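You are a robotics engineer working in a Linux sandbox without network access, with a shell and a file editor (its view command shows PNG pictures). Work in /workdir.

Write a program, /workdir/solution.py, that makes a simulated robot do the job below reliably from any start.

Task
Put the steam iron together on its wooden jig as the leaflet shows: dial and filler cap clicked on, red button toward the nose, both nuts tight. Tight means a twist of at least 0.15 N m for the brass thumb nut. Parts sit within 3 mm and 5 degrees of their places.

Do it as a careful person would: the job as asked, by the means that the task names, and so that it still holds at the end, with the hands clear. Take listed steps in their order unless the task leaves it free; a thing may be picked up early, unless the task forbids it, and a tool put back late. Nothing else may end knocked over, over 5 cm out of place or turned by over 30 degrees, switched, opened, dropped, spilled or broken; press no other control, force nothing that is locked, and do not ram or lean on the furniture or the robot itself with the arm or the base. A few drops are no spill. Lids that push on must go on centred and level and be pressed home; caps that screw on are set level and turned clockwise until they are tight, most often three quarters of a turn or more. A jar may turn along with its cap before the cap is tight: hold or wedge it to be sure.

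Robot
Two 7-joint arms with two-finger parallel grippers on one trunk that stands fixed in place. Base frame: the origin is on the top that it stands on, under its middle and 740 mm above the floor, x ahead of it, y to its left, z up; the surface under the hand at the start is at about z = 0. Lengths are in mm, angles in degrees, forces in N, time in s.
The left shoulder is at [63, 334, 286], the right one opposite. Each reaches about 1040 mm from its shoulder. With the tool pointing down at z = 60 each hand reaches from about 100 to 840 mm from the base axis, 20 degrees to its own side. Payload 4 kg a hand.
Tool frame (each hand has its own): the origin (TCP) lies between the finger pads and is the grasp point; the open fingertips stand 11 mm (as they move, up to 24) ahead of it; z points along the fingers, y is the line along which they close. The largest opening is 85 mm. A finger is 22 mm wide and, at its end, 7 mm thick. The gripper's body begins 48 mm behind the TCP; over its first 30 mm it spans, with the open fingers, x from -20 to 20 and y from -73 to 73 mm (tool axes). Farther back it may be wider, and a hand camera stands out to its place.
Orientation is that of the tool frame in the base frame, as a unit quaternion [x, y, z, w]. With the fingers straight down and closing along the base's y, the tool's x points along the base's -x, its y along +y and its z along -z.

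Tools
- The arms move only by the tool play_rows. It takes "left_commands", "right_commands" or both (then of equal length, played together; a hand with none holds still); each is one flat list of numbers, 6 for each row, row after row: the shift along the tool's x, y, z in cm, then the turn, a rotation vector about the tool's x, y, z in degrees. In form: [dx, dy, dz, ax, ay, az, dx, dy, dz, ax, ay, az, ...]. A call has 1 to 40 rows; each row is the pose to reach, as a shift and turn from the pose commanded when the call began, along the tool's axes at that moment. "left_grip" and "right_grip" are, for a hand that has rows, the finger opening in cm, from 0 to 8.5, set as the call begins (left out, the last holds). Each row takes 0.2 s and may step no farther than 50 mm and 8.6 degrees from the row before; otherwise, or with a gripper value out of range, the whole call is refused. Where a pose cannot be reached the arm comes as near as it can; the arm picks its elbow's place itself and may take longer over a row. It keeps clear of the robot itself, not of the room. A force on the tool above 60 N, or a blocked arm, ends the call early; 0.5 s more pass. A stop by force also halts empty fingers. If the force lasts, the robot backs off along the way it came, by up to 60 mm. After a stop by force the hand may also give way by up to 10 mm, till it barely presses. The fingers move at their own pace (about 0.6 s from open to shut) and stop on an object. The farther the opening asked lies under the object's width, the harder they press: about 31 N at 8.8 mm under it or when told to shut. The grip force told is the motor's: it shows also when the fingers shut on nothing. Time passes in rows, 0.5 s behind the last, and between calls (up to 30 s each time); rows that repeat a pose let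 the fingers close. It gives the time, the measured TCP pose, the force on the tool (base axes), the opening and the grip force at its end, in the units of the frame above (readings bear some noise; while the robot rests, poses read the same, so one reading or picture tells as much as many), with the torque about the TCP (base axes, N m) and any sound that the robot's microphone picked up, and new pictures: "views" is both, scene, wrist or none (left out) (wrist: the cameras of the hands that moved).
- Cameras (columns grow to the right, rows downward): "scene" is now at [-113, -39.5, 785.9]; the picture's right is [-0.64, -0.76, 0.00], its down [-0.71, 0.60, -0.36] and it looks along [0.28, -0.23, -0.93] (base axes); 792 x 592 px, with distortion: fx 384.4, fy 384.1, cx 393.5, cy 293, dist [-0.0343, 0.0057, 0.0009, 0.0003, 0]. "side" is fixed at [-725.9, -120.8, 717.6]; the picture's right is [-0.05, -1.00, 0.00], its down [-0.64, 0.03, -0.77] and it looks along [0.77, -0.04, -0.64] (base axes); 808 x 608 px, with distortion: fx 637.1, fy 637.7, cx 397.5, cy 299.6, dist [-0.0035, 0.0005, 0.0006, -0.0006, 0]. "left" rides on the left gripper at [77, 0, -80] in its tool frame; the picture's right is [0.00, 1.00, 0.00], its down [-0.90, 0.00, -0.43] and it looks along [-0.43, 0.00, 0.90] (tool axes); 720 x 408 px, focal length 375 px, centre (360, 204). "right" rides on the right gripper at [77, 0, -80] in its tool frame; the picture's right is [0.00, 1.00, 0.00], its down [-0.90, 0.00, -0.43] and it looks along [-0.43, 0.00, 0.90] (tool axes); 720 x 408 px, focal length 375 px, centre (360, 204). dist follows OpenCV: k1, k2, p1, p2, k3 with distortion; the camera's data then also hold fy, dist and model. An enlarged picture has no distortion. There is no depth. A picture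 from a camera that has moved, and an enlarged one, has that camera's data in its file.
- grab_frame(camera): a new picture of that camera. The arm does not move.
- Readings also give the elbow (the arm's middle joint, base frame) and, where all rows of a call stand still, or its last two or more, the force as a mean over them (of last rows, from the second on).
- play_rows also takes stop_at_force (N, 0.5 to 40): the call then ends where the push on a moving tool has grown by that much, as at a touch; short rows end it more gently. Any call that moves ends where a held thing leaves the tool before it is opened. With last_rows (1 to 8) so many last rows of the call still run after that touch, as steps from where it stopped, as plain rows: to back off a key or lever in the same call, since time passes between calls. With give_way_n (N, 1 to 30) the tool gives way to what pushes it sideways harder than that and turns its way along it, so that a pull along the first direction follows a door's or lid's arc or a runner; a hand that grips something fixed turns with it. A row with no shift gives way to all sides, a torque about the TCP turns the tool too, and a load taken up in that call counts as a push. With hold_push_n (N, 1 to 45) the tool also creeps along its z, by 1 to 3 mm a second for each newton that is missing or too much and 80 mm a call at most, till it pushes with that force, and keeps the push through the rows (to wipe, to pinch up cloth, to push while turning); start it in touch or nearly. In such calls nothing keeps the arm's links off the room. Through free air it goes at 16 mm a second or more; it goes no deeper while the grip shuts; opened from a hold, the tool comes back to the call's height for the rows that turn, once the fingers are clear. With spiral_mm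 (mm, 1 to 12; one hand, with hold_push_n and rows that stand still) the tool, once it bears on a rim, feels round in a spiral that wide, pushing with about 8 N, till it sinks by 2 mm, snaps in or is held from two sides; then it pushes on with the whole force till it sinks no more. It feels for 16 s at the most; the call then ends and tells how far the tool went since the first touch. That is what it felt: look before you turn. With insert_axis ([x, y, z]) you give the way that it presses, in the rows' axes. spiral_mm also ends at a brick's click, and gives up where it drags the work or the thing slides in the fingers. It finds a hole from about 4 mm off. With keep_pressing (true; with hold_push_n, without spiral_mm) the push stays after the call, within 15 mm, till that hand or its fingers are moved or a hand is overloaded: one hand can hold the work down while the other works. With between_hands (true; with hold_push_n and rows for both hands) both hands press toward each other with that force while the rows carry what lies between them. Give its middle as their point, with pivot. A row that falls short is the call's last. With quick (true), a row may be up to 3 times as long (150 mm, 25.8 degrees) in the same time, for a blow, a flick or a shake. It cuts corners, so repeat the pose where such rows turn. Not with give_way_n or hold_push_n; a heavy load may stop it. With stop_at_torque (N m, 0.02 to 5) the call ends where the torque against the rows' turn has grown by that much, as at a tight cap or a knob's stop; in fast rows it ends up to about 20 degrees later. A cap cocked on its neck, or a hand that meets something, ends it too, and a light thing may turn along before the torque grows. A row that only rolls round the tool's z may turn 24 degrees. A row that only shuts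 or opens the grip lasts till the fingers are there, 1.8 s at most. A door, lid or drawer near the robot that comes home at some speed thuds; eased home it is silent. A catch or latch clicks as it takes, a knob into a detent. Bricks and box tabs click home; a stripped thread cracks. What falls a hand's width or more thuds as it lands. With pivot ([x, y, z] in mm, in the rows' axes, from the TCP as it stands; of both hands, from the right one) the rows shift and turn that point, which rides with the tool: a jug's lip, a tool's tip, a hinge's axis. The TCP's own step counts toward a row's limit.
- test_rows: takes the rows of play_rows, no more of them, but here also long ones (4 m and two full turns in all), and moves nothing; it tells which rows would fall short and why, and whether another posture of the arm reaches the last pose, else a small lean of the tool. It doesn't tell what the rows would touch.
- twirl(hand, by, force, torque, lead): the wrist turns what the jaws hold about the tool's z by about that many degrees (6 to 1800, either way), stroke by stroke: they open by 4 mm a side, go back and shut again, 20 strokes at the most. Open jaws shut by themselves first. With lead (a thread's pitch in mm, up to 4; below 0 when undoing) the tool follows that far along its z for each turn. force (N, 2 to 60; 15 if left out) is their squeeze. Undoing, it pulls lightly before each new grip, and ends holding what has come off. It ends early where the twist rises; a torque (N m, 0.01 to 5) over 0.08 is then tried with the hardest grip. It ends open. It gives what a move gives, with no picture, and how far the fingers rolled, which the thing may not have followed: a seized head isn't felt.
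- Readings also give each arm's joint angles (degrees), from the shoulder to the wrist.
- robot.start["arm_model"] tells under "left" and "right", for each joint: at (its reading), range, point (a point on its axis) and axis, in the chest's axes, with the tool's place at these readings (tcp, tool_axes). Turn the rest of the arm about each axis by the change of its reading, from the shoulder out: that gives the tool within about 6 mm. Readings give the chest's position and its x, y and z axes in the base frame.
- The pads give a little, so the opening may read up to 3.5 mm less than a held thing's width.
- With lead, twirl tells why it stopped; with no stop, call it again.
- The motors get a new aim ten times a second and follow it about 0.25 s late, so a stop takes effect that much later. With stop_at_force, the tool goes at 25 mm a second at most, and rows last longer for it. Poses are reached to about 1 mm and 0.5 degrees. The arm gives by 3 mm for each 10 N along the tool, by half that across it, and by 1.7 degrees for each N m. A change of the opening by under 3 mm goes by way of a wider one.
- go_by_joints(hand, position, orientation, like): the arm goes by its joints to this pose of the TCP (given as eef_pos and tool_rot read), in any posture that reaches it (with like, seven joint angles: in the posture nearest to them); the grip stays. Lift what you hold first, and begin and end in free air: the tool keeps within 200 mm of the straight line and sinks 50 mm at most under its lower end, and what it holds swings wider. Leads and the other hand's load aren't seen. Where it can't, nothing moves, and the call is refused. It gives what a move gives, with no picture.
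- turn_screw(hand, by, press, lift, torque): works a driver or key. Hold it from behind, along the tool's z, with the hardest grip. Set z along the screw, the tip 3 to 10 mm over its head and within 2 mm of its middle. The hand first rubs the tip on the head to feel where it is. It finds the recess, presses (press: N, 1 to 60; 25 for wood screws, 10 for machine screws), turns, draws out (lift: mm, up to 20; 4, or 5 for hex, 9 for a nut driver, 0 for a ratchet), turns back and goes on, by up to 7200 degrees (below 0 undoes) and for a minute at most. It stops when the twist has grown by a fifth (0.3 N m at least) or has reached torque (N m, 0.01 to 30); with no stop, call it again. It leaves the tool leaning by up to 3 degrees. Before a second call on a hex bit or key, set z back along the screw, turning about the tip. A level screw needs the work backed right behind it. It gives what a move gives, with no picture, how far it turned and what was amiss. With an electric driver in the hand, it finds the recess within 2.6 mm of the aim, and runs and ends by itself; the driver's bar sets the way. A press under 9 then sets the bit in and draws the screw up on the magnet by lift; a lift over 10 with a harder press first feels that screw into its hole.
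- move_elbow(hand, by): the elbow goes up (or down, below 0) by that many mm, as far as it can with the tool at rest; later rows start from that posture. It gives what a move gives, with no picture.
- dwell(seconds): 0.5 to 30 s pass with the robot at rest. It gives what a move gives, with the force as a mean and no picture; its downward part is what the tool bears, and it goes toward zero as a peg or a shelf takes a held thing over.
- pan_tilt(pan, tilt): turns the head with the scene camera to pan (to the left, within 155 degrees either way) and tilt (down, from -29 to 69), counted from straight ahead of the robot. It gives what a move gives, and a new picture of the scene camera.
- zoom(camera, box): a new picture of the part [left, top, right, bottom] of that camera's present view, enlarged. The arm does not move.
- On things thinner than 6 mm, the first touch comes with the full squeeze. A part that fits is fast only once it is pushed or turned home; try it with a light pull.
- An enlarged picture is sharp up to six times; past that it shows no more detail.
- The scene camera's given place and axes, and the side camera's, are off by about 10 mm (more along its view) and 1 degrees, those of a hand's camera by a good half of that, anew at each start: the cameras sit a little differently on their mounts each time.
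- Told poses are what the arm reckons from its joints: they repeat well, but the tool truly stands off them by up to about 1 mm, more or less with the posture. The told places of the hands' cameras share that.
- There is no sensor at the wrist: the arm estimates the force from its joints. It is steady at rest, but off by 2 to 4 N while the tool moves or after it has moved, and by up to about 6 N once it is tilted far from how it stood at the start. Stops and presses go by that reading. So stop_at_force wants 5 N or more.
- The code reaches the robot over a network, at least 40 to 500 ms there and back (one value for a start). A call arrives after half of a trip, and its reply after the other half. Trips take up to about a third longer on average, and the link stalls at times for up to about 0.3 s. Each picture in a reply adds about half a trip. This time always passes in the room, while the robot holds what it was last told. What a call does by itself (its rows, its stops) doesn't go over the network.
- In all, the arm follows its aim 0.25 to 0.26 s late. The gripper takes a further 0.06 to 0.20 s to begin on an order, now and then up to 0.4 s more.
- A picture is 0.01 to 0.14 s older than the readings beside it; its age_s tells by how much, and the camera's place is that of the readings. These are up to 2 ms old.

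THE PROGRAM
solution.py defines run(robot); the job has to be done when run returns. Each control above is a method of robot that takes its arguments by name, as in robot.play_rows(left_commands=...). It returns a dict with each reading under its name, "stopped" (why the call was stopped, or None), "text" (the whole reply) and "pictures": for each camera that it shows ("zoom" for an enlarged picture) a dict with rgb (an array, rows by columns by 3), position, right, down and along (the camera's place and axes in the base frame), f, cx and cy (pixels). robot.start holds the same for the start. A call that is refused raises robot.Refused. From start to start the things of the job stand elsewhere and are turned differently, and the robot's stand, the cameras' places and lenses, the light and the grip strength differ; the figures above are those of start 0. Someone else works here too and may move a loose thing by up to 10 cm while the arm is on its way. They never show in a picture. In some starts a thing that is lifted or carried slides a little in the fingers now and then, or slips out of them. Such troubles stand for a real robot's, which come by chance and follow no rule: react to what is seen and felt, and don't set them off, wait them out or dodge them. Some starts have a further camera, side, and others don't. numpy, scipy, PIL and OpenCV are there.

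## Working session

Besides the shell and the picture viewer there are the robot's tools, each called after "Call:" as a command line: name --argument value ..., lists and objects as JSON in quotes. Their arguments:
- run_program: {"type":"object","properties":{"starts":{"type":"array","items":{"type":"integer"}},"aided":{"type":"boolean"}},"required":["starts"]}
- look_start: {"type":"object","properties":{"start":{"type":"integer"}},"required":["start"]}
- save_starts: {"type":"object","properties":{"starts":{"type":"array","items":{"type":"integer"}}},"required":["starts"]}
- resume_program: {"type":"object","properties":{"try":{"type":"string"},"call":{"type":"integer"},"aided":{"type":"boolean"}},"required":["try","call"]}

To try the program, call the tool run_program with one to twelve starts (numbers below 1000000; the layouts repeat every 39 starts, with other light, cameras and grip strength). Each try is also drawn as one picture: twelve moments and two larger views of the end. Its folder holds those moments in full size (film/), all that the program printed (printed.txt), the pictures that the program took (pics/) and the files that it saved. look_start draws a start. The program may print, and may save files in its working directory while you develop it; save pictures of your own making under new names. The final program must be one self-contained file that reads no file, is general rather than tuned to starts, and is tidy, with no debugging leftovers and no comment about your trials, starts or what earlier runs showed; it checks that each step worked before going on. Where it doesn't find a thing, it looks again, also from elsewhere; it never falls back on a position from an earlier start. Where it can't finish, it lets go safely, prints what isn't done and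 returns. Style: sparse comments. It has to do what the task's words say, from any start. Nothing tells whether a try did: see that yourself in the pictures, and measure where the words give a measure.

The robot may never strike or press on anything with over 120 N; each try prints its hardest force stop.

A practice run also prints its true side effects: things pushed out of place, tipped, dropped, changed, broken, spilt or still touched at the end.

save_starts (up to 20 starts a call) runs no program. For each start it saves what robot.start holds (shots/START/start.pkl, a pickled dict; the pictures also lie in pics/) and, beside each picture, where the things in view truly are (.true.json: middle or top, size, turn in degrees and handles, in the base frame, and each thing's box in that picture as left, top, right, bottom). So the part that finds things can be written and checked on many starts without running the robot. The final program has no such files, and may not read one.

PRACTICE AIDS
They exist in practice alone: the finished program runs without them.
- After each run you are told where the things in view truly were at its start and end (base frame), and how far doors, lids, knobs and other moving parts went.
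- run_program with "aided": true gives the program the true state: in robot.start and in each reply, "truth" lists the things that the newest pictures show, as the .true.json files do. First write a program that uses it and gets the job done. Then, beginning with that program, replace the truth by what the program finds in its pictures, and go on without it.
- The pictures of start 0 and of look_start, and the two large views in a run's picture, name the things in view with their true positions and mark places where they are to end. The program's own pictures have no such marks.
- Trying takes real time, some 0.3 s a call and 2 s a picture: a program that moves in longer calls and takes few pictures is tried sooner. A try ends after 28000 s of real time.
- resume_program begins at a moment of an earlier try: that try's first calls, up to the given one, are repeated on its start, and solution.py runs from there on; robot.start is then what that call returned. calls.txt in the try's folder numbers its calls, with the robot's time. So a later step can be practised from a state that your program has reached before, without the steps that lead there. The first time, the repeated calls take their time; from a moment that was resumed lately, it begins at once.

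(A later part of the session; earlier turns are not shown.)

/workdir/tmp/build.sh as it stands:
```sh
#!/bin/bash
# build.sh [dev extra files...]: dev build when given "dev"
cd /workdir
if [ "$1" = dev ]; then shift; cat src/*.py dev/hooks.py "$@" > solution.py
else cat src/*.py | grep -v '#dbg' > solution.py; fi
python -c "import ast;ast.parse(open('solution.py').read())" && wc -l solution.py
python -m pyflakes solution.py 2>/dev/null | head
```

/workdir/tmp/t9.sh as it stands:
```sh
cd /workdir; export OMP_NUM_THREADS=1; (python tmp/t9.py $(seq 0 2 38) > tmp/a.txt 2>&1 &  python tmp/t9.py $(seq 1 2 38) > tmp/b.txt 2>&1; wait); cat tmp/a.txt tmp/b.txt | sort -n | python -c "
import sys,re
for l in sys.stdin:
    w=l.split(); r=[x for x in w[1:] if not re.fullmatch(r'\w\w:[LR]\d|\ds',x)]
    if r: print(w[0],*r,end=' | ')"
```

```bash
cd /workdir && cat src/i_job.py dev/hooks.py dev/main.py
```

```text
# ---------------------------------------------------------------- the job

# Heights over the seat: where a part is lined up, and the stages of its way down. Stages marked True pass a tight
# spot: the tips of the studs, the step under their threads, or the top of a post.
DESCENTS = {"plate": (14, [(0, False)]), "shield": (26, [(10, False)]),
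            "tank": (118, [(112.5, False), (106, True), (95.5, False), (90, True), (68, False), (38, False), (7, False),
                           (0, False)]),
            "handle": (90, [(84.5, False), (78, True), (67.5, False), (62, True), (38, False), (7, False), (0, False)]),
            "dial": (18, [(1, False)]), "cap": (16, [(2, False)]), "nut": (38, [(21, False), (7, False)])}
CLICKING = ("dial", "cap")
PITCH, TWIST = 0.8, 0.25


class Job:
    def __init__(self, robot):
        self.rig = Rig(robot)
        self.bench = Bench(self.rig)
        self.hand, self.held, self.done = None, None, []

    # ---- the part in the hand; held.T is its pose from the hand's camera

    def in_tool(self):
        return self.rig.eye[self.hand] @ self.held.T

    def load(self):
        return load_balls(self.held.kind, self.in_tool())

    def gripping(self):
        return self.held is not None and self.rig.opening(self.hand) > GRIPS[self.held.kind].width - 8

    def check_hold(self, lying=False):
        """Measures where the part is in the fingers. Returns the sights, with the part masked."""
        rig, held, shape = self.rig, self.held, SHAPES[self.held.kind]
        sights = [rig.look(self.hand)]
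        if not self.gripping():
            raise Trouble(f"the {held.kind} has left the fingers")
        if held.kind in ROUND:
            around = HULLS[held.kind].points * 1.3
            sights.append(rig.magnify(sights[0], apply(sights[0].T @ held.T, np.r_[around, around - 35 * EZ])))
        camera, seen = MOUNT @ rig.lens[self.hand], held.T
        if lying:
            place, spread = lambda x: seen @ nudge(x), [3, 3, 0.15, 0.05, 0.05, 0.01 if held.kind in ROUND else 3]
            starts = [(x, y, 0, 0, 0, 0) for x in (0, -5, 5) for y in (0, -3, 3)]
        else:
            place, spread = lambda x: inv(camera) @ nudge(x) @ camera @ seen, [3, 0.1, 3, 0.05, 3, 0.05]
            starts = [(x, 0, z, 0, tilt, 0) for tilt in (0, -7, 7, -15, 15) for x in (0, -7, 7) for z in (0, 6)]
        best = (0.0, np.zeros(6))
        for start in starts:
            x, share, count, _ = fit([(sight, shape, place) for sight in sights], start, spread, (4, 2.5, 1.5, 1, 0.7))
            best = max(best, (share * (count > 20), x), key=lambda result: result[0])
            if best[0] > 0.85 * held.trust:
                break
        log("  held", held.kind, round(best[0], 2), count, best[1], "start", starts.index(start)); truth(held.kind, sights[0].T @ place(best[1])); snap("held", sights[-1], [(shape, place(best[1]))], 2)  #dbg
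        if best[0] < 0.5:
            raise Trouble(f"the {held.kind} does not sit in the fingers as it should")
        held.T, held.trust = place(best[1]), best[0] if lying else held.trust
        for sight in sights:
            sight.mask_shape(shape, held.T @ np.diag([1.02, 1.04, 1.02, 1]))
        return sights

    # ---- on the table

    def approach(self, planner):
        """Brings an open hand close over the part, which may have been moved meanwhile. Returns the plan that holds."""
        rig, bench, kind, looked = self.rig, self.bench, planner.kind, False
        for _ in range(10):
            bench.search(kind)
            plan = planner.best()
            hand, thing = plan.hand, plan.thing
            log("plan", kind, plan.purpose, hand, round(plan.cost, 1), plan.posture.round(), plan.shift)  #dbg
            if abs(rig.opening(hand) - plan.opening) > 3:
                rig.grip(hand, plan.opening)
            if not looked or np.abs(rig.joints(hand) - plan.posture).max() > 12:
                bench.travel(hand, plan.posture)
                self.hand, thing.trust, looked = hand, 0.2, True
                rig.rest()
                bench.note(rig.look(hand))
                continue
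            goal = thing.T @ plan.grip
            rig.go(hand, shifted(goal, planner.sizes.retreat * way_out(goal)))
            rig.go(hand, shifted(goal, (115 if kind == "plate" else 50) * way_out(goal)), stop_at_force=12)
            sight = rig.look(hand)
            T, share = sight.close_up(kind, thing.T)
            log("  close look", (inv(thing.T) @ T)[:2, 3], round(share, 2)); truth(kind, T); snap("close", sight, [(SHAPES[kind], inv(sight.T) @ T)], 2)  #dbg
            if share > 0.55:
                thing.T = T
                return plan
            bench.loose.remove(thing)
            rig.go(hand, shifted(goal, planner.sizes.retreat * way_out(goal)))
            bench.note(rig.look(hand))
        raise Trouble(f"the {kind} could not be approached")

    def grasp(self, plan):
        rig, hand, thing = self.rig, plan.hand, plan.thing
        goal = thing.T @ plan.grip
        rig.go(hand, shifted(goal, (108 if thing.kind == "plate" else 32) * way_out(goal)), 1.2, stop_at_force=12)
        thing.trust = 0.2
        if rig.advance(hand, goal, 4) > 3:
            raise Trouble(f"the fingers met something on their way to the {thing.kind}")
        rig.grip(hand, 0)
        rig.rest()
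        width, slack = GRIPS[thing.kind].width, 22 if plan.purpose == "tow" else 4
        if abs(rig.opening(hand) - width) > slack:
            raise Trouble(f"the fingers did not shut on the {thing.kind} as they should")
        if plan.purpose != "tow":
            self.held = Thing(thing.kind, inv(rig.tool(hand) @ rig.eye[hand]) @ thing.T, 0.9)
            try:
                self.check_hold(lying=True)
            except Trouble:
                self.held = None
                raise
            self.bench.loose.remove(thing)
            rig.move(hand, raised(rig.tool(hand), 35), 8)
            rig.go(hand, shifted(goal, GRIPS[thing.kind].retreat * way_out(goal)), pace=15)
            self.check_hold()

    def tow(self, plan):
        rig, hand, thing = self.rig, plan.hand, plan.thing
        before = rig.tool(hand)
        rig.advance(hand, shifted(before, plan.shift + 1.5 * EZ), 5, 15)
        thing.T = shifted(thing.T, (rig.tool(hand) - before)[:3, 3] * [1, 1, 0])
        self.leave(plan.opening, GRIPS[thing.kind].retreat * way_out(before))
        self.bench.note(rig.look(hand))

    def lay_down(self, planner):
        rig, hand, kind = self.rig, self.hand, self.held.kind
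        place, posture = planner.resting_place(hand, self.in_tool())
        log("lay down", place[:2, 3], round(yaw_of(place)))  #dbg
        self.bench.travel(hand, posture, self.load())
        rig.rest()
        with suppress(Trouble):
            self.check_hold()
        goal = place @ inv(self.in_tool())
        rig.advance(hand, raised(goal, 30), 5, 12)
        rig.advance(hand, raised(goal, -1.5), 2)
        self.bench.loose.append(Thing(kind, place, 0.3))
        self.leave(GRIPS[kind].opening, GRIPS[kind].retreat * way_out(goal))

    def leave(self, opening, shift):
        self.rig.grip(self.hand, opening)
        self.held = None
        self.rig.go(self.hand, shifted(self.rig.tool(self.hand), shift), pace=15)

    # ---- on the jig

    def look_past(self):
        """Moves the part to either side for views of what it is to go onto."""
        rig, hand, kind = self.rig, self.hand, self.held.kind
        here = rig.tool(hand)
        across = self.bench.jig[:3, 1] * (32 + 1.4 * SHAPES[kind].points[:, 1].max())
        tools = np.array([shifted(here, across), shifted(here, -across)])
        Q, ok = rig.arms[hand].reach(np.tile(rig.joints(hand), (2, 1)), tools)
        free = ok & (self.bench.space(hand, now=True).room(Q, rig.opening(hand), self.load(), True) > 8)
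        sights = []
        for tool in tools[free] if free.any() else [here]:
            rig.go(hand, tool, pace=15)
            sights += self.check_hold()
        self.bench.inspect(sights)
        rig.go(hand, here, pace=15)

    def tool_for(self, name, turn, height):
        """The tool's pose that has the part level, `height` over its seat."""
        return raised(self.bench.seat(name) @ turn, height) @ inv(self.in_tool())

    def line_up(self, name, turn, height):
        rig, hand = self.rig, self.hand
        for attempt in range(4):
            goal = self.tool_for(name, turn, height)
            distance, angle = apart(goal, rig.tool(hand))
            log("  line up", round(distance, 2), round(angle, 2))  #dbg
            if attempt and distance < 0.9 and angle < 0.6:
                break
            if distance > 30:
                rig.go(hand, raised(goal, (rig.tool(hand) - goal)[2, 3]), pace=12)
            rig.go(hand, goal, 0.9, pace=5, stop_at_force=12)
            sights = self.check_hold()
            if self.held.kind in ROUND:
                self.bench.inspect(sights)

    def lower(self, name, turn, height, radius):
        """Takes the part one stage down. If it hangs or tips instead, returns the height at which it does."""
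        rig, hand, before = self.rig, self.hand, self.held.T
        if radius:
            rig.wriggle(hand, self.tool_for(name, turn, height), radius)
        else:
            goal = self.tool_for(name, turn, height or -3)
            rig.advance(hand, goal, 1 + apart(goal, rig.tool(hand))[0] / 12)
        part = inv(self.bench.seat(name)) @ self.check_hold()[0].T @ self.held.T
        log("  stage", height, radius, part[:3, 3], turn_of(part), rig.read(hand, "force"))  #dbg
        top = part[2, 3] + np.radians(lean_of(part)) * (12 if self.held.kind in ROUND else 62)
        tipped = self.held.kind not in ROUND and apart(before, self.held.T)[1] > 1
        return top if top > height + (1.3 if tipped else 2.1 if radius else 3) else None

    def insert(self, name, turn):
        """Lowers the part stage by stage. Where it hangs, it is levelled and tried again in wider circles."""
        rig, hand = self.rig, self.hand
        hover, stages = DESCENTS[self.held.kind]
        self.line_up(name, turn, hover)
        stages, radius, misses = list(stages), 1.3, 0
        while stages and misses < 5 and radius < 2.5:
            height, tight = stages[0]
            hung = self.lower(name, turn, height, radius * tight)
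            if hung is None:
                stages, radius = stages[1:], 1.3
                continue
            stages = stages if tight else [(max(height, hung - 4), True)] + stages
            radius, misses = radius + 0.5 * tight, misses + 1
            rig.move(hand, self.tool_for(name, turn, hung + 3), 1)
            self.check_hold()
        if stages:
            rig.wriggle(hand, self.tool_for(name, turn, hover + 6), 1)
            self.check_hold()
        return not stages

    def install(self, planner):
        rig, bench, hand, name, kind = self.rig, self.bench, self.hand, planner.name, planner.kind
        turns = np.array([flat(0, 0, 0, yaw) for yaw in range(0, 360 if kind in ROUND else 1, 15)])
        cost, _, Q = planner.over_seat(hand, turns @ inv(self.in_tool()))
        k = (cost + np.abs(Q - rig.joints(hand)).max(axis=1) / 100).argmin()
        if np.isinf(cost[k]):
            raise Trouble(f"the {kind} cannot be put on as it is held")
        bench.travel(hand, Q[k], self.load())
        over = rig.tool(hand)
        for _ in range(2):
            if kind not in ROUND:
                rig.go(hand, raised(rig.tool(hand), (over - rig.tool(hand))[2, 3]), pace=12)
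                self.look_past()
            keep(self, "insert")  #dbg
            if self.insert(name, turns[k]):
                break
        else:
            raise Trouble(f"the {kind} does not go onto its seat")
        if kind in CLICKING:
            rig.move(hand, raised(rig.tool(hand), -9), 0.6, stop_at_force=11)
        bench.mounted[name] = inv(bench.jig) @ raised(bench.seat(name), 6 * (kind == "nut"))
        self.leave(GRIPS[kind].width + 14, (over - rig.tool(hand))[2, 3] * EZ)
        self.verify(name, 9 if kind == "nut" else 2.7)

    def verify(self, name, high):
        """A part that does not sit where it belongs counts as loose again."""
        bench = self.bench
        share = bench.inspect([self.rig.look(self.hand)], name)
        T = bench.jig @ bench.mounted[name]
        off = inv(bench.seat(name)) @ T
        log("verify", name, round(share, 2), off[:3, 3], round(lean_of(off), 2), round(yaw_of(off), 2)); truth(kind_of(name), T)  #dbg
        tilt = 5 if kind_of(name) in ROUND else 2
        if share < 0.5 or norm(off[:2, 3]) > 2.7 or off[2, 3] > high or lean_of(off) > tilt:
            del bench.mounted[name]
            if share >= 0.5:
                bench.loose.append(Thing(kind_of(name), T))
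            raise Trouble(f"the {name} does not sit right")

    def mount(self, name):
        if name in self.bench.mounted:
            return
        planner = Planner(self.bench, name)
        for _ in range(8):
            plan = self.approach(planner)
            self.grasp(plan)
            if plan.purpose == "seat":
                return self.install(planner)
            self.tow(plan) if plan.purpose == "tow" else self.lay_down(planner)
        raise Trouble(f"the {name} could not be brought within reach")

    def stand_over(self, name, height, opening):
        """Brings a hand upright over a mounted part. Returns its pose with the fingertips `height` over the part's foot."""
        rig, bench = self.rig, self.bench
        rise, options = GRIPS[kind_of(name)].rise, []
        foot = (bench.jig @ bench.mounted[name])[:3, 3]
        tools = np.array([downward(foot + (height + fingertip(opening)) * EZ, yaw) for yaw in range(-180, 180, 15)])
        for hand in bench.hands():
            cost, _, Q = bench.space(hand).postures(raised(tools, 4), rise * EZ, opening + 14)
            cost += np.abs(Q - rig.joints(hand)).max(axis=1) / 60 + np.abs(Q[:, 6]) / 200
            options.append((cost.min(), hand, cost.argmin(), Q))
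        cost, hand, k, Q = min(options, key=lambda option: option[0])
        if np.isinf(cost):
            raise Trouble(f"no hand gets at the {name}")
        bench.travel(hand, Q[k])
        self.hand = hand
        rig.rest()
        bench.inspect([rig.look(hand)])
        return shifted(tools[k], (bench.jig @ bench.mounted[name])[:3, 3] - foot)

    def click(self, name):
        """Each part snaps as it takes and pops as it comes off; what has not snapped is pressed with shut fingers."""
        rig = self.rig
        names = CLICKING[:CLICKING.index(name) + 1]
        for pressed in names[::-1]:
            if rig.sounds.count("snap") - rig.sounds.count("pop") < len(names):
                top = self.stand_over(pressed, 16, 0)
                rig.grip(self.hand, 0)
                rig.go(self.hand, raised(top, 10), 1.0, stop_at_force=12)
                rig.move(self.hand, raised(top, -15), 1, stop_at_force=24)
                rig.go(self.hand, raised(top, GRIPS[pressed].rise), pace=15)
        if rig.sounds.count("snap") - rig.sounds.count("pop") < len(names):
            raise Trouble(f"the {name} has not clicked on")

    def tighten(self, name):
        rig, bench, sizes = self.rig, self.bench, GRIPS["nut"]
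        start = self.stand_over(name, 3.5, sizes.width)
        hand, travel = self.hand, (inv(bench.seat(name)) @ bench.jig @ bench.mounted[name])[2, 3]
        rig.grip(hand, sizes.width + 14)
        rig.go(hand, raised(start, 20), 1.0, pace=12)
        if rig.advance(hand, start, 3) > 3:
            raise Trouble(f"the fingers met something on their way to the {name}")
        rolled, stops = 0.0, 0
        while stops < 2 and rolled < 6000:
            reply = rig.call("twirl", hand=hand, by=720, force=15 if rolled < 2000 else 60, torque=TWIST, lead=PITCH)
            rolled += reply["fingers rolled"]
            stops = stops + 1 if reply["stopped"] else 0
            log("  twirl", rolled, reply["stopped"], (rig.tool(hand) - start)[:3, 3]); truth("nut", start, True)  #dbg
            sunk = min(PITCH * rolled / 360, max(travel - 1.5, 0))
            rig.move(hand, raised(rig.tool(hand), (start - rig.tool(hand))[2, 3] - sunk))
        self.leave(sizes.width + 14, sizes.rise * EZ)
        bench.mounted[name] = raised(bench.mounted[name], -min(PITCH * rolled / 360, travel))
        self.verify(name, 9)
        if stops < 2 or (inv(bench.seat(name)) @ bench.jig @ bench.mounted[name])[2, 3] > 2.7:
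            raise Trouble(f"the {name} is not tight")

    # ---- the whole

    def step(self, name):
        keep(self, "step " + name)  #dbg
        self.mount(name)
        if name in CLICKING:
            self.click(name)
        if kind_of(name) == "nut":
            self.tighten(name)
        self.done.append(name)

    def recover(self):
        """Lays down what is held and draws the hand back."""
        rig, hand = self.rig, self.hand
        if hand is None:
            return
        if self.gripping():
            with suppress(Trouble):
                rig.move(hand, raised(rig.tool(hand), max(175 - (rig.tool(hand) @ self.in_tool())[2, 3], 0)), 6)
                name = next(name for name in SEATS if name not in self.bench.mounted)
                return self.lay_down(Planner(self.bench, name))
        if self.gripping():
            rig.advance(hand, raised(rig.tool(hand), -(rig.tool(hand) @ self.in_tool())[2, 3] - 5), 4)
        self.held = None
        with suppress(Trouble):
            if rig.read(hand, "finger_force") > 5:
                rig.grip(hand, rig.opening(hand) + 16)
            tool = rig.tool(hand)
            rig.move(hand, shifted(tool, np.clip(230 - tool[2, 3], 0, 170) * way_out(tool)), 15)

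    def persist(self, action, *arguments):
        for _ in range(5):
            try:
                return action(*arguments)
            except Trouble as trouble:
                print(f"Setback: {trouble}.")
                self.recover()
        raise Trouble("too many setbacks")

    def run(self):
        with suppress(Trouble):
            self.persist(self.bench.survey)
            for name in SEATS:
                self.persist(self.step, name)
        for hand in HANDS:
            with suppress(Trouble):
                self.bench.park(hand)
        left = [name for name in SEATS if name not in self.done]
        print("Not done: " + ", ".join(left) + "." if left else "The iron is put together.")


def run(robot):
    Job(robot).run()

import pickle, time
np.set_printoptions(precision=2, suppress=True, linewidth=190)
NAMES={'sole plate':'plate','cream heat shield':'shield','green water tank':'tank','grey handle':'handle','black heat dial':'dial','yellow filler cap':'cap','brass thumb nut':'nut','leaflet':'leaflet'}
DBG={'n':0,'truth':[],'verbose':0}
def log(*a): print(f"[{DBG['n']}]",*a)
import re
def short(t):
    t=str(t)
    t=re.sub(r"(left|right) joints allow a turn about the tool's z of: \[.*?\]",'',t)
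    t=t.replace('the force on the tool changed by as much as was asked','FORCE').replace("the commanded pose now lies on the row's line, as far along as the tool got",'').replace(' (right hand)','').replace(' (left hand)','').replace('stopped in row','row')
    return t[:420]
def trace(rig,name,a,r):
    DBG['n']+=1
    if 'truth' in r: DBG['truth']=r['truth']
    ex=[l for l in r['text'].split('\n') if l.strip() and not l.startswith(('left_','right_','chest','head','clock','truth'))]
    h=a.get('hand') or ('left' if 'left_commands' in a else 'right' if 'right_commands' in a else None)
    if name=='go_by_joints':
        d=np.abs(rig.joints(h)-a['like']).max()
        if d>6: log('  posture off',h,rig.joints(h)-a['like'])
        ex=ex[1:]
    if not h and any('hear' in l for l in ex): log(' >',name,short(' / '.join(l for l in ex if 'hear' in l)))
    if h and (r['stopped'] or DBG['verbose'] and name!='go_by_joints' or any('sound' in l or 'hear' in l for l in ex)):
        log(' >',name,{k:v for k,v in a.items() if 'commands' not in k and k not in('position','like','orientation')},'t',r.get('clock'),rig.read(h,'eef_pos'),'F',rig.read(h,'force'),'w',rig.opening(h),rig.read(h,'finger_force'),'|',short(r['stopped']),'|',short(' / '.join(ex)))
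def truth(kind,T,top=False):
    c=[t for t in DBG['truth'] if NAMES.get(t['name'])==kind]
    if c:
        t=min(c,key=lambda t:norm(T[:2,3]-t['centre'][:2])); print('      TRUE',t['centre'][:2],t['yaw'],t['tilt'],t.get('foot_top_z'),'est',T[:3,3],round(yaw_of(T),1),round(lean_of(T),1))
def report(b,s):
    log('note',s.camera,' '.join(f'{t.kind[:2]}({t.T[0,3]:.0f},{t.T[1,3]:.0f}'+('' if t.kind in ROUND else f',{yaw_of(t.T):.0f}')+f'|{t.trust:.2f})' for t in sorted(b.loose,key=lambda t:t.kind)),'MISSING '+' '.join(b.missing()) if b.missing() else '')
def snap(name,sight,items,s=1):
    img=cv2.resize(sight.rgb[...,::-1],None,fx=s,fy=s,interpolation=cv2.INTER_CUBIC)
    for (shape,T),col in zip(items,[(255,0,255),(0,255,0),(0,0,255),(255,255,0),(255,0,0),(0,255,255)]*3):
        i=shape.seen_from(inv(T)[:3,3]); P=apply(T,shape.points[i]); ok=sight.in_sight(P)
        for u in (sight.pixels(P[ok])+.5)*s-.5: cv2.circle(img,(int(u[0]*16),int(u[1]*16)),12,col,-1,cv2.LINE_AA,4)
    cv2.imwrite(f"d{DBG['n']:03d}_{name}.jpg",img,[1,88])
    pickle.dump(dict(f=sight.f,centre=sight.centre,T=sight.T,mask=cv2.imencode('.png',(sight.depth>0).astype(np.uint8))[1],items=[(next(k for k in SHAPES if SHAPES[k] is s),T) for s,T in items]),open(f"d{DBG['n']:03d}_{name}.pkl",'wb'))

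def keep(job,tag):
    r,b=job.rig,job.bench; th=lambda t:None if t is None else (t.kind,t.T,t.trust)
    d=dict(rig={k:getattr(r,k) for k in('lens','frame','eye','blue','calibrated','sounds')},model={k:r.robot.start[k] for k in('arm_model','chest position') if k in r.robot.start},
       bench={k:getattr(b,k) for k in('jig','mounted','area','walls','floor','doubt','first_bodies')},table=b.table[::7],loose=[th(t) for t in b.loose],held=th(job.held),hand=job.hand,done=job.done)
    pickle.dump(d,open(f"k{DBG['n']}.pkl",'wb')); log('KEEP',tag)
def revive(robot,run,call):
    d=pickle.load(open(f'/workdir/runs/{run}/k{call}.pkl','rb')); DBG['n']=call
    for k,v in d['model'].items(): robot.start.setdefault(k,v)
    robot.start.update({k:v for k,v in robot.dwell(seconds=0.5).items() if k not in('pictures',)})
    j=Job(robot); j.rig.__dict__.update(d['rig']); j.bench.__dict__.update(d['bench']); j.bench.table=d['table']
    j.bench.loose=[Thing(*t) for t in d['loose']]; j.held=d['held'] and Thing(*d['held']); j.hand=d['hand']; j.done=d['done']
    return j

def run(robot):
    import io,sys,traceback,time
    out=sys.stdout; sys.stdout=f=open('log.txt','w',buffering=1); t0=time.time()
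    j=Job(robot)
    try: j.run()
    except Exception: traceback.print_exc(file=f)
    sys.stdout=out; L=open('log.txt').read().split('\n')
    print(' '.join(l[:110] for l in L if l.startswith(('Setback','Not done','The iron')) or 'Error' in l)[-500:],f'{time.time()-t0:.0f}s')
```

```bash
cd /workdir && time bash tmp/t9.sh
```

```text
1 sh:lR16>R2 ha:tL11[36]>lL17>R1 | 4 sh:lL16>L1 | 5 sh:tR24[36]>tR22[12]>tR5[10]>R1 | 8 pl:tL4[10]>L2 | 11 sh:lR16>L1 | 15 sh:lR17>R1 ha:lR19>L1 | 17 pl:tL3[10]>L3 | 19 di:tL6[13]>L2 | 20 sh:lR17>L1 | 21 sh:tR9[36]>R2 ha:tL14[42]>lR20>R1 | 27 pl:tL5[10]>R1 | 30 sh:tR13[48]>lL18>L1 | 31 sh:tR7[24]>R2 | 33 sh:lR18>R1 ha:tL27[42]>tL12[22]>lL20>L1 | 35 sh:lR14>R1 | 
real	1m42.071s
user	2m53.757s
sys	0m2.732s
```

```bash
cd /workdir && tmp/build.sh dev dev/main.py
```

```text
1773 solution.py
```

Call:
run_program --starts '[5,1,8,17,19,27,30,33,31,4,15,20]' --aided true

```text
start 5: the program ran to its end; ended at 1761 s after 456 calls; force stops 0; side effects: none; picture: runs/014_start5/film.png
truly, at the start (base frame, mm): sole plate middle [252.0, -217.0, 67.0], turned -47.0 degrees; cream heat shield middle [912.0, -159.0, 9.0], turned -84.0 degrees; green water tank middle [199.0, 118.0, 19.0], turned 162.0 degrees; grey handle middle [745.0, 100.0, 33.0], turned -31.0 degrees; black heat dial middle [382.0, 28.0, 8.0], turned -166.0 degrees; yellow filler cap middle [357.0, 97.0, 8.0], turned -102.0 degrees; brass thumb nut middle [540.0, -161.0, 7.0], turned -1.0 degrees; brass thumb nut middle [500.0, 160.0, 7.0], turned -77.0 degrees; leaflet middle [632.0, 305.0, 133.0], turned -5.0 degrees
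truly, at the end (base frame, mm): sole plate middle [610.0, -40.0, 79.0], turned -1.0 degrees; cream heat shield middle [610.0, -41.0, 27.0], turned -1.0 degrees; green water tank middle [609.0, -41.0, 54.0], turned -1.0 degrees; grey handle middle [581.0, -41.0, 97.0], turned -1.0 degrees; black heat dial middle [582.0, -40.0, 72.0], turned -168.0 degrees; yellow filler cap middle [682.0, -43.0, 72.0], turned -134.0 degrees; brass thumb nut middle [520.0, -39.0, 136.0], turned -77.0 degrees; brass thumb nut middle [645.0, -41.0, 136.0], turned 170.0 degrees
The iron is put together. 1756s

start 1: the program ran to its end; ended at 1332 s after 553 calls; force stops 0; side effects: none; picture: runs/014_start1/film.png
truly, at the start (base frame, mm): sole plate middle [245.0, -146.0, 67.0], turned -92.0 degrees; cream heat shield middle [861.0, -209.0, 9.0], turned 174.0 degrees; green water tank middle [278.0, 40.0, 19.0], turned 1.0 degrees; grey handle middle [896.0, 155.0, 33.0], turned 135.0 degrees; black heat dial middle [604.0, 104.0, 8.0], turned 14.0 degrees; yellow filler cap middle [655.0, -128.0, 8.0], turned -176.0 degrees; brass thumb nut middle [386.0, 138.0, 7.0], turned -43.0 degrees; brass thumb nut middle [421.0, 57.0, 7.0], turned 89.0 degrees; leaflet middle [536.0, 283.0, 133.0], turned -1.0 degrees
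truly, at the end (base frame, mm): sole plate middle [610.0, -40.0, 79.0], turned 0.0 degrees; cream heat shield middle [610.0, -40.0, 27.0], turned 0.0 degrees; green water tank middle [610.0, -41.0, 54.0], turned 0.0 degrees; grey handle middle [581.0, -39.0, 97.0], turned 0.0 degrees; black heat dial middle [583.0, -40.0, 72.0], turned 13.0 degrees; yellow filler cap middle [683.0, -41.0, 72.0], turned -176.0 degrees; brass thumb nut middle [645.0, -40.0, 136.0], turned -180.0 degrees; brass thumb nut middle [520.0, -39.0, 136.0], turned -2.0 degrees
Setback: the nut does not go onto its seat. The iron is put together. 1398s

start 8: the program ran to its end; ended at 1245 s after 408 calls; force stops 0; side effects: none; picture: runs/014_start8/film.png
truly, at the start (base frame, mm): sole plate middle [231.0, 454.0, 67.0], turned 106.0 degrees; cream heat shield middle [452.0, -334.0, 9.0], turned -23.0 degrees; green water tank middle [495.0, 455.0, 19.0], turned 84.0 degrees; grey handle middle [129.0, -127.0, 33.0], turned -107.0 degrees; black heat dial middle [193.0, 177.0, 8.0], turned -67.0 degrees; yellow filler cap middle [465.0, 118.0, 8.0], turned -30.0 degrees; brass thumb nut middle [480.0, -87.0, 7.0], turned 52.0 degrees; brass thumb nut middle [477.0, -29.0, 7.0], turned -93.0 degrees; leaflet middle [644.0, 15.0, 133.0], turned -84.0 degrees
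truly, at the end (base frame, mm): sole plate middle [310.0, 39.0, 79.0], turned -90.0 degrees; cream heat shield middle [310.0, 39.0, 27.0], turned -90.0 degrees; green water tank middle [310.0, 40.0, 54.0], turned -90.0 degrees; grey handle middle [310.0, 67.0, 97.0], turned -90.0 degrees; black heat dial middle [310.0, 67.0, 72.0], turned -97.0 degrees; yellow filler cap middle [310.0, -33.0, 72.0], turned -61.0 degrees; brass thumb nut middle [310.0, 4.0, 136.0], turned -4.0 degrees; brass thumb nut middle [311.0, 129.0, 136.0], turned -178.0 degrees
The iron is put together. 1359s

start 17: the program ran to its end; ended at 1219 s after 472 calls; force stops 0; side effects: none; picture: runs/014_start17/film.png
truly, at the start (base frame, mm): sole plate middle [145.0, 532.0, 67.0], turned 160.0 degrees; cream heat shield middle [311.0, -160.0, 9.0], turned -118.0 degrees; green water tank middle [441.0, 646.0, 19.0], turned 49.0 degrees; grey handle middle [459.0, 94.0, 33.0], turned 93.0 degrees; black heat dial middle [445.0, 329.0, 8.0], turned 163.0 degrees; yellow filler cap middle [202.0, 236.0, 8.0], turned 108.0 degrees; brass thumb nut middle [204.0, 188.0, 7.0], turned 85.0 degrees; brass thumb nut middle [431.0, 434.0, 7.0], turned -81.0 degrees; leaflet middle [660.0, 232.0, 133.0], turned -87.0 degrees
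truly, at the end (base frame, mm): sole plate middle [310.0, 240.0, 79.0], turned -91.0 degrees; cream heat shield middle [310.0, 240.0, 27.0], turned -91.0 degrees; green water tank middle [309.0, 241.0, 54.0], turned -91.0 degrees; grey handle middle [310.0, 269.0, 97.0], turned -90.0 degrees; black heat dial middle [310.0, 268.0, 72.0], turned 123.0 degrees; yellow filler cap middle [308.0, 168.0, 72.0], turned 137.0 degrees; brass thumb nut middle [309.0, 205.0, 136.0], turned -49.0 degrees; brass thumb nut middle [310.0, 330.0, 136.0], turned -172.0 degrees
Setback: the fingers did not shut on the shield as they should. Setback: the cap does not sit in the fingers as it should. The iron is put together. 1301s

start 19: the program ran to its end; ended at 645 s after 300 calls; force stops 0; side effects: none; picture: runs/014_start19/film.png
truly, at the start (base frame, mm): sole plate middle [181.0, 24.0, 67.0], turned -71.0 degrees; cream heat shield middle [82.0, -556.0, 9.0], turned 118.0 degrees; green water tank middle [439.0, 63.0, 19.0], turned 103.0 degrees; grey handle middle [322.0, -640.0, 33.0], turned -2.0 degrees; black heat dial middle [145.0, -293.0, 8.0], turned -45.0 degrees; yellow filler cap middle [431.0, -432.0, 8.0], turned 163.0 degrees; brass thumb nut middle [427.0, -163.0, 7.0], turned -130.0 degrees; brass thumb nut middle [154.0, -190.0, 7.0], turned -8.0 degrees; leaflet middle [602.0, -286.0, 133.0], turned -88.0 degrees
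truly, at the end (base frame, mm): sole plate middle [260.0, -310.0, 79.0], turned -90.0 degrees; cream heat shield middle [261.0, -310.0, 27.0], turned -90.0 degrees; green water tank middle [261.0, -310.0, 55.0], turned -90.0 degrees; grey handle middle [322.0, -640.0, 33.0], turned -2.0 degrees; black heat dial middle [147.0, -329.0, 8.0], turned 6.0 degrees; yellow filler cap middle [431.0, -432.0, 8.0], turned 163.0 degrees; brass thumb nut middle [427.0, -163.0, 7.0], turned -130.0 degrees; brass thumb nut middle [154.0, -190.0, 7.0], turned -8.0 degrees
Setback: the plate cannot be put on as it is held. Setback: the right arm was stopped: stopped in row 8 (right hand): the held thing left the tool; the commanded Setback: the fingers did not shut on the dial as they should. Setback: the fingers did not shut on the dial as they should. Setback: the dial is out of reach. Setback: the dial is out of reach. Setback: the dial is out of reach. Not done: dial, cap, handle, nut 1, nut 2. 661s

start 27: the program ran to its end; ended at 1438 s after 479 calls; force stops 0; side effects: none; picture: runs/014_start27/film.png
truly, at the start (base frame, mm): sole plate middle [258.0, 365.0, 67.0], turned -139.0 degrees; cream heat shield middle [265.0, -444.0, 9.0], turned 139.0 degrees; green water tank middle [484.0, 173.0, 19.0], turned -86.0 degrees; grey handle middle [455.0, -142.0, 33.0], turned -106.0 degrees; black heat dial middle [326.0, 180.0, 8.0], turned 124.0 degrees; yellow filler cap middle [147.0, 138.0, 8.0], turned -83.0 degrees; brass thumb nut middle [542.0, -355.0, 7.0], turned 66.0 degrees; brass thumb nut middle [170.0, 10.0, 7.0], turned -51.0 degrees; leaflet middle [645.0, -19.0, 133.0], turned -87.0 degrees
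truly, at the end (base frame, mm): sole plate middle [310.0, -60.0, 79.0], turned -91.0 degrees; cream heat shield middle [309.0, -60.0, 27.0], turned -91.0 degrees; green water tank middle [310.0, -58.0, 54.0], turned -91.0 degrees; grey handle middle [311.0, -30.0, 97.0], turned -91.0 degrees; black heat dial middle [311.0, -31.0, 72.0], turned 90.0 degrees; yellow filler cap middle [309.0, -131.0, 72.0], turned -99.0 degrees; brass thumb nut middle [309.0, -95.0, 136.0], turned 18.0 degrees; brass thumb nut middle [311.0, 30.0, 136.0], turned -119.0 degrees
The iron is put together. 1516s

start 30: the program ran to its end; ended at 1440 s after 594 calls; force stops 0; side effects: none; picture: runs/014_start30/film.png
truly, at the start (base frame, mm): sole plate middle [247.0, -211.0, 67.0], turned -123.0 degrees; cream heat shield middle [933.0, -101.0, 9.0], turned 111.0 degrees; green water tank middle [350.0, 103.0, 19.0], turned 2.0 degrees; grey handle middle [944.0, 142.0, 33.0], turned -28.0 degrees; black heat dial middle [441.0, -192.0, 8.0], turned 78.0 degrees; yellow filler cap middle [417.0, -62.0, 8.0], turned 165.0 degrees; brass thumb nut middle [746.0, 105.0, 7.0], turned -16.0 degrees; brass thumb nut middle [690.0, 155.0, 7.0], turned 143.0 degrees; leaflet middle [532.0, 308.0, 133.0], turned 5.0 degrees
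truly, at the end (base frame, mm): sole plate middle [610.0, -40.0, 79.0], turned -1.0 degrees; cream heat shield middle [611.0, -40.0, 27.0], turned -1.0 degrees; green water tank middle [608.0, -41.0, 54.0], turned -1.0 degrees; grey handle middle [581.0, -40.0, 97.0], turned -1.0 degrees; black heat dial middle [581.0, -40.0, 72.0], turned 116.0 degrees; yellow filler cap middle [681.0, -41.0, 72.0], turned 123.0 degrees; brass thumb nut middle [645.0, -41.0, 136.0], turned -109.0 degrees; brass thumb nut middle [520.0, -39.0, 136.0], turned 39.0 degrees; leaflet middle [532.0, 308.0, 133.0], turned 5.0 degrees
Setback: the dial has left the fingers. Setback: the handle does not go onto its seat. The iron is put together. 1564s

start 33: the program ran to its end; ended at 2083 s after 955 calls; force stops 0; side effects: none; picture: runs/014_start33/film.png
truly, at the start (base frame, mm): sole plate middle [278.0, -171.0, 67.0], turned 14.0 degrees; cream heat shield middle [892.0, -187.0, 9.0], turned 167.0 degrees; green water tank middle [464.0, 131.0, 19.0], turned -8.0 degrees; grey handle middle [914.0, 24.0, 33.0], turned 93.0 degrees; black heat dial middle [283.0, 190.0, 8.0], turned 111.0 degrees; yellow filler cap middle [737.0, 165.0, 8.0], turned -136.0 degrees; brass thumb nut middle [676.0, 101.0, 7.0], turned 103.0 degrees; brass thumb nut middle [622.0, 91.0, 7.0], turned 0.0 degrees; leaflet middle [611.0, 315.0, 133.0], turned 0.0 degrees
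truly, at the end (base frame, mm): sole plate middle [609.0, -40.0, 79.0], turned 0.0 degrees; cream heat shield middle [609.0, -40.0, 27.0], turned 0.0 degrees; green water tank middle [609.0, -41.0, 54.0], turned 0.0 degrees; grey handle middle [581.0, -41.0, 97.0], turned 0.0 degrees; black heat dial middle [582.0, -41.0, 72.0], turned 95.0 degrees; yellow filler cap middle [682.0, -41.0, 72.0], turned -76.0 degrees; brass thumb nut middle [519.0, -40.0, 136.0], turned 63.0 degrees; brass thumb nut middle [339.0, -63.0, 7.0], turned -32.0 degrees
Setback: the cap cannot be put on as it is held. Setback: the nut does not go onto its seat. Setback: the nut does not go onto its seat. Setback: the nut does not go onto its seat. Setback: the nut does not go onto its seat. Setback: the nut does not go onto its seat. Not done: nut 2. 2196s

start 31: the program ran to its end; ended at 954 s after 520 calls; force stops 0; side effects: none; picture: runs/014_start31/film.png
truly, at the start (base frame, mm): sole plate middle [280.0, -187.0, 67.0], turned 164.0 degrees; cream heat shield middle [942.0, -182.0, 9.0], turned 55.0 degrees; green water tank middle [314.0, 263.0, 19.0], turned 58.0 degrees; grey handle middle [743.0, 53.0, 33.0], turned -65.0 degrees; black heat dial middle [544.0, 108.0, 8.0], turned 162.0 degrees; yellow filler cap middle [658.0, -195.0, 8.0], turned -155.0 degrees; brass thumb nut middle [420.0, 32.0, 7.0], turned 113.0 degrees; brass thumb nut middle [451.0, 115.0, 7.0], turned -4.0 degrees; leaflet middle [662.0, 288.0, 133.0], turned -6.0 degrees
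truly, at the end (base frame, mm): sole plate middle [611.0, -41.0, 79.0], turned 0.0 degrees; cream heat shield middle [610.0, -41.0, 27.0], turned 0.0 degrees; green water tank middle [610.0, -41.0, 55.0], turned 0.0 degrees; grey handle middle [743.0, 53.0, 33.0], turned -65.0 degrees; black heat dial middle [583.0, -41.0, 72.0], turned 162.0 degrees; yellow filler cap middle [683.0, -41.0, 72.0], turned -156.0 degrees; brass thumb nut middle [420.0, 32.0, 7.0], turned 113.0 degrees; brass thumb nut middle [451.0, 115.0, 7.0], turned -4.0 degrees
Setback: the left arm was stopped: stopped in row 7 (left hand): the held thing left the tool; the commanded p Setback: no handle was found. Setback: no handle was found. Setback: no handle was found. Setback: no handle was found. Setback: no handle was found. Not done: handle, nut 1, nut 2. 941s

start 4: the program ran to its end; ended at 1270 s after 528 calls; force stops 0; side effects: none; picture: runs/014_start4/film.png
truly, at the start (base frame, mm): sole plate middle [201.0, 232.0, 67.0], turned -97.0 degrees; cream heat shield middle [203.0, -460.0, 9.0], turned -87.0 degrees; green water tank middle [437.0, 276.0, 19.0], turned 70.0 degrees; grey handle middle [402.0, -372.0, 33.0], turned 42.0 degrees; black heat dial middle [433.0, -202.0, 8.0], turned -21.0 degrees; yellow filler cap middle [473.0, -25.0, 8.0], turned 65.0 degrees; brass thumb nut middle [108.0, -4.0, 7.0], turned 163.0 degrees; brass thumb nut middle [376.0, 56.0, 7.0], turned 61.0 degrees; leaflet middle [610.0, -108.0, 133.0], turned -92.0 degrees
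truly, at the end (base frame, mm): sole plate middle [260.0, -112.0, 79.0], turned -90.0 degrees; cream heat shield middle [260.0, -111.0, 27.0], turned -89.0 degrees; green water tank middle [259.0, -111.0, 54.0], turned -89.0 degrees; grey handle middle [259.0, -82.0, 97.0], turned -90.0 degrees; black heat dial middle [259.0, -84.0, 72.0], turned -65.0 degrees; yellow filler cap middle [260.0, -184.0, 72.0], turned 20.0 degrees; brass thumb nut middle [260.0, -147.0, 136.0], turned 65.0 degrees; brass thumb nut middle [259.0, -22.0, 136.0], turned -29.0 degrees
Setback: the fingers did not shut on the shield as they should. Setback: the shield does not sit in the fingers as it should. The iron is put together. 1462s

start 15: the program ran to its end; ended at 1432 s after 630 calls; force stops 0; side effects: none; picture: runs/014_start15/film.png
truly, at the start (base frame, mm): sole plate middle [297.0, -162.0, 67.0], turned -169.0 degrees; cream heat shield middle [854.0, -194.0, 9.0], turned 58.0 degrees; green water tank middle [202.0, 149.0, 19.0], turned 178.0 degrees; grey handle middle [896.0, 65.0, 33.0], turned -135.0 degrees; black heat dial middle [334.0, 20.0, 8.0], turned -2.0 degrees; yellow filler cap middle [755.0, 140.0, 8.0], turned 154.0 degrees; brass thumb nut middle [553.0, 114.0, 7.0], turned -168.0 degrees; brass thumb nut middle [636.0, 99.0, 7.0], turned 45.0 degrees; leaflet middle [567.0, 314.0, 133.0], turned 3.0 degrees
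truly, at the end (base frame, mm): sole plate middle [610.0, -40.0, 79.0], turned -1.0 degrees; cream heat shield middle [610.0, -40.0, 27.0], turned -1.0 degrees; green water tank middle [609.0, -41.0, 54.0], turned -1.0 degrees; grey handle middle [580.0, -40.0, 97.0], turned -1.0 degrees; black heat dial middle [582.0, -41.0, 72.0], turned -47.0 degrees; yellow filler cap middle [682.0, -42.0, 72.0], turned 19.0 degrees; brass thumb nut middle [520.0, -39.0, 136.0], turned 107.0 degrees; brass thumb nut middle [645.0, -41.0, 136.0], turned -48.0 degrees; leaflet middle [567.0, 314.0, 133.0], turned 3.0 degrees
Setback: there is no way for the right arm. Setback: there is no way for the right arm. Setback: there is no way for the right arm. Setback: there is no way for the right arm. Setback: go_by_joints was refused: it found no way there; nothing moved. The iron is put together. 1605s

start 20: the program ran to its end; ended at 1113 s after 470 calls; force stops 0; side effects: none; picture: runs/014_start20/film.png
truly, at the start (base frame, mm): sole plate middle [215.0, 106.0, 67.0], turned 91.0 degrees; cream heat shield middle [132.0, -525.0, 9.0], turned -26.0 degrees; green water tank middle [350.0, 64.0, 19.0], turned -75.0 degrees; grey handle middle [435.0, -523.0, 33.0], turned -41.0 degrees; black heat dial middle [552.0, 12.0, 8.0], turned 22.0 degrees; yellow filler cap middle [440.0, -177.0, 8.0], turned -41.0 degrees; brass thumb nut middle [206.0, -270.0, 7.0], turned 72.0 degrees; brass thumb nut middle [218.0, -75.0, 7.0], turned -46.0 degrees; leaflet middle [644.0, -376.0, 133.0], turned -92.0 degrees
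truly, at the end (base frame, mm): sole plate middle [310.0, -261.0, 79.0], turned -90.0 degrees; cream heat shield middle [310.0, -261.0, 27.0], turned -90.0 degrees; green water tank middle [310.0, -260.0, 54.0], turned -90.0 degrees; grey handle middle [310.0, -232.0, 97.0], turned -90.0 degrees; black heat dial middle [310.0, -233.0, 72.0], turned -22.0 degrees; yellow filler cap middle [310.0, -333.0, 72.0], turned -99.0 degrees; brass thumb nut middle [310.0, -296.0, 136.0], turned -28.0 degrees; brass thumb nut middle [311.0, -171.0, 136.0], turned -71.0 degrees
The iron is put together. 1279s
```

```bash
cd /workdir && grep -n -B6 -A3 "Setback" runs/014_start19/log.txt | cut -c1-330 | head -90
```

```text
26-[83]   close look [ 0.17 -0.06] 0.88
27-      TRUE [181.0, 24.0] -71.0 0 [0.0, 134.0] est [180.62  23.82   0.  ] -71.0 0.0
28-[88]   held plate 0.94 219 [ 0.68 -0.96  0.51 -0.01 -0.01  0.08] start 0
29-      TRUE [181.0, 24.0] -71.0 0 [0.0, 134.0] est [180.13  23.49   0.18] -70.9 0.0
30-[91]   held plate 0.84 258 [-2.5  -0.    7.78  0.09  9.54 -0.  ] start 0
31-      TRUE [178.0, 31.0] -71.0 10 [138.0, 313.0] est [181.06  20.42 159.87] -71.0 9.6
32:Setback: the plate cannot be put on as it is held.
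33-[92] lay down [290.54  37.06] -60
34-[95]   held plate 0.88 259 [-0.03  0.06  0.04  0.1   0.04 -0.01] start 0
35-      TRUE [298.0, 25.0] -60.0 0 [163.0, 298.0] est [297.93  25.07 164.18] -60.0 0.1
--
66-[135] plan shield seat right 2.9 [ -89.   12.   -3.  125.    4.   49. -159.] None
67-[138]   close look [ 0.7 -0.2] 0.99
68-      TRUE [82.0, -556.0] 118.0 0 [0.0, 18.0] est [  80.94 -555.15    0.  ] 117.7 0.0
69-[143]   held shield 1.0 165 [ 0.2   0.17  0.36 -0.02 -0.    0.29] start 0
70-      TRUE [82.0, -555.0] 118.0 0 [0.0, 18.0] est [  81.07 -554.87    0.76] 118.0 0.1
71-[145]  > play_rows {} t 313.6 [  64.3 -603.1  162.4] F [0.4 0.2 2.3] w 0.0 29.1 | row 8: the held thing left the tool; the commanded pose is now the measured one |  / row 8: the held thing left the tool; the commanded pose is now the measured one
72:Setback: the right arm was stopped: stopped in row 8 (right hand): the held thing left the tool; the commanded pose is now the measured one.
73-[147] KEEP step shield
74-[150]    hole 0.97 [ 146.86 -299.08]
75-[151]    hole 0.99 [ 431.66 -434.64]
--
180-[265] plan dial tow left 4.5 [ 78.  41.   1.  76. -12.  53. -71.] [-55.    95.26   0.  ]
181-[268]    hole 0.15 [ 156.14 -190.56]
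182-[268] note left di(145,-293|0.92) ha(323,-639,-4|0.58) le(602,-281,-88|0.71) nu(156,-191|0.86) nu(425,-164|0.61) MISSING cap
183-[268] plan dial tow left 4.3 [ 78.  41.   1.  76. -12.  53. -71.] [-55.    95.26   0.  ]
184-[271]   close look [0.01 0.29] 0.91
185-      TRUE [145.0, -293.0] -45.0 0 [0.0, 16.0] est [ 145.39 -293.08    0.  ] 0.0 0.0
186:Setback: the fingers did not shut on the dial as they should.
187-[277] KEEP step dial
188-[277] plan dial tow left 4.3 [ 78.  41.   1.  76. -12.  53. -71.] [-55.    95.26   0.  ]
189-[282] note left di(148,-313|0.93) ha(323,-639,-4|0.57) le(602,-281,-88|0.69) nu(156,-191|0.82) nu(425,-164|0.60) MISSING cap
190-[282] plan dial tow left 6.1 [ 74.  45.   2.  69. -19.  59. -65.] [-55.    95.26   0.  ]
191-[285]   close look [0.35 0.26] 0.93
192-      TRUE [148.0, -313.0] -15.0 0 [0.0, 16.0] est [ 148.07 -313.      0.  ] 0.0 0.0
193:Setback: the fingers did not shut on the dial as they should.
194-[291] KEEP step dial
195-[291] plan dial tow left 6.0 [ 74.  45.   2.  69. -19.  59. -65.] [-55.    95.26   0.  ]
196-[296]    hole 0.15 [ 155.9  -191.39]
197-[296] note left di(147,-329|0.87) ha(323,-639,-4|0.56) le(602,-281,-88|0.67) nu(156,-191|0.79) nu(425,-164|0.59) MISSING cap
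198:Setback: the dial is out of reach.
199-[297] KEEP step dial
200:Setback: the dial is out of reach.
201-[298] KEEP step dial
202:Setback: the dial is out of reach.
203-Not done: dial, cap, handle, nut 1, nut 2.
```

```bash
cd /workdir && grep -n -B10 -A8 -m1 "Setback" runs/014_start31/log.txt | cut -c1-420; ls runs/014_start31 | tail -20 | tr '\n' ' '
```

```text
23-[73] note left ca(660,-198|0.73) di(545,108|0.94) le(667,288,-6|0.64) nu(451,113|0.79) nu(419,32|0.66) pl(279,-187,164|0.69) sh(942,-184,55|0.84) ta(316,266,57|0.67) MISSING handle
24-[73] KEEP step plate
25-[73] plan plate seat left 1.4 [ 64.  43.  -0.  63.   0.  74. -48.] None
26-[78] note left ca(660,-198|0.71) di(545,108|0.90) le(667,288,-6|0.63) nu(451,113|0.76) nu(419,32|0.64) pl(280,-187,164|0.89) sh(942,-184,55|0.81) ta(316,266,57|0.66) MISSING handle
27-[78] plan plate seat left 0.6 [ 64.  43.  -0.  63.   0.  74. -48.] None
28-[81]   close look [ 0.13 -0.3 ] 0.8
29-      TRUE [280.0, -187.0] 164.0 0 [0.0, 134.0] est [ 280.22 -186.66    0.  ] 164.0 0.0
30-[86]   held plate 0.93 207 [-0.06 -1.29  0.34  0.07  0.03  0.05] start 0
31-      TRUE [280.0, -186.0] 164.0 0 [0.0, 134.0] est [ 280.64 -185.69    0.6 ] 164.2 0.2
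32-[88]  > play_rows {} t 149.1 [ 322.2 -199.3  142.5] F [ 1.3 -0.6  0.6] w 0.0 34.8 | row 7: the held thing left the tool; the commanded pose is now the measured one |  / row 7: the held thing left the tool; the commanded pose is now the measured one
33:Setback: the left arm was stopped: stopped in row 7 (left hand): the held thing left the tool; the commanded pose is now the measured one.
34-[90] KEEP step plate
35-[94]    hole 0.99 [ 657.96 -197.84]
36-[95]    hole 0.16 [450.05 113.19]
37-[96]    hole 0.15 [418.59  30.92]
38-[96] note scene ca(658,-197|0.78) di(545,108|0.86) le(667,288,-6|0.62) nu(451,114|0.77) nu(419,30|0.73) pl(280,-186,163|0.78) sh(942,-184,55|0.78) ta(317,264,57|0.75) MISSING handle
39-[98]    hole 1.0 [ 657.14 -196.19]
40-[99]    hole 0.16 [449.43 114.73]
41-[100]    hole 0.15 [418.11  32.37]
k124.pkl k132.pkl k206.pkl k215.pkl k241.pkl k264.pkl k282.pkl k293.pkl k312.pkl k323.pkl k368.pkl k404.pkl k446.pkl k483.pkl k73.pkl k90.pkl log.txt pics printed.txt solution.py 
```

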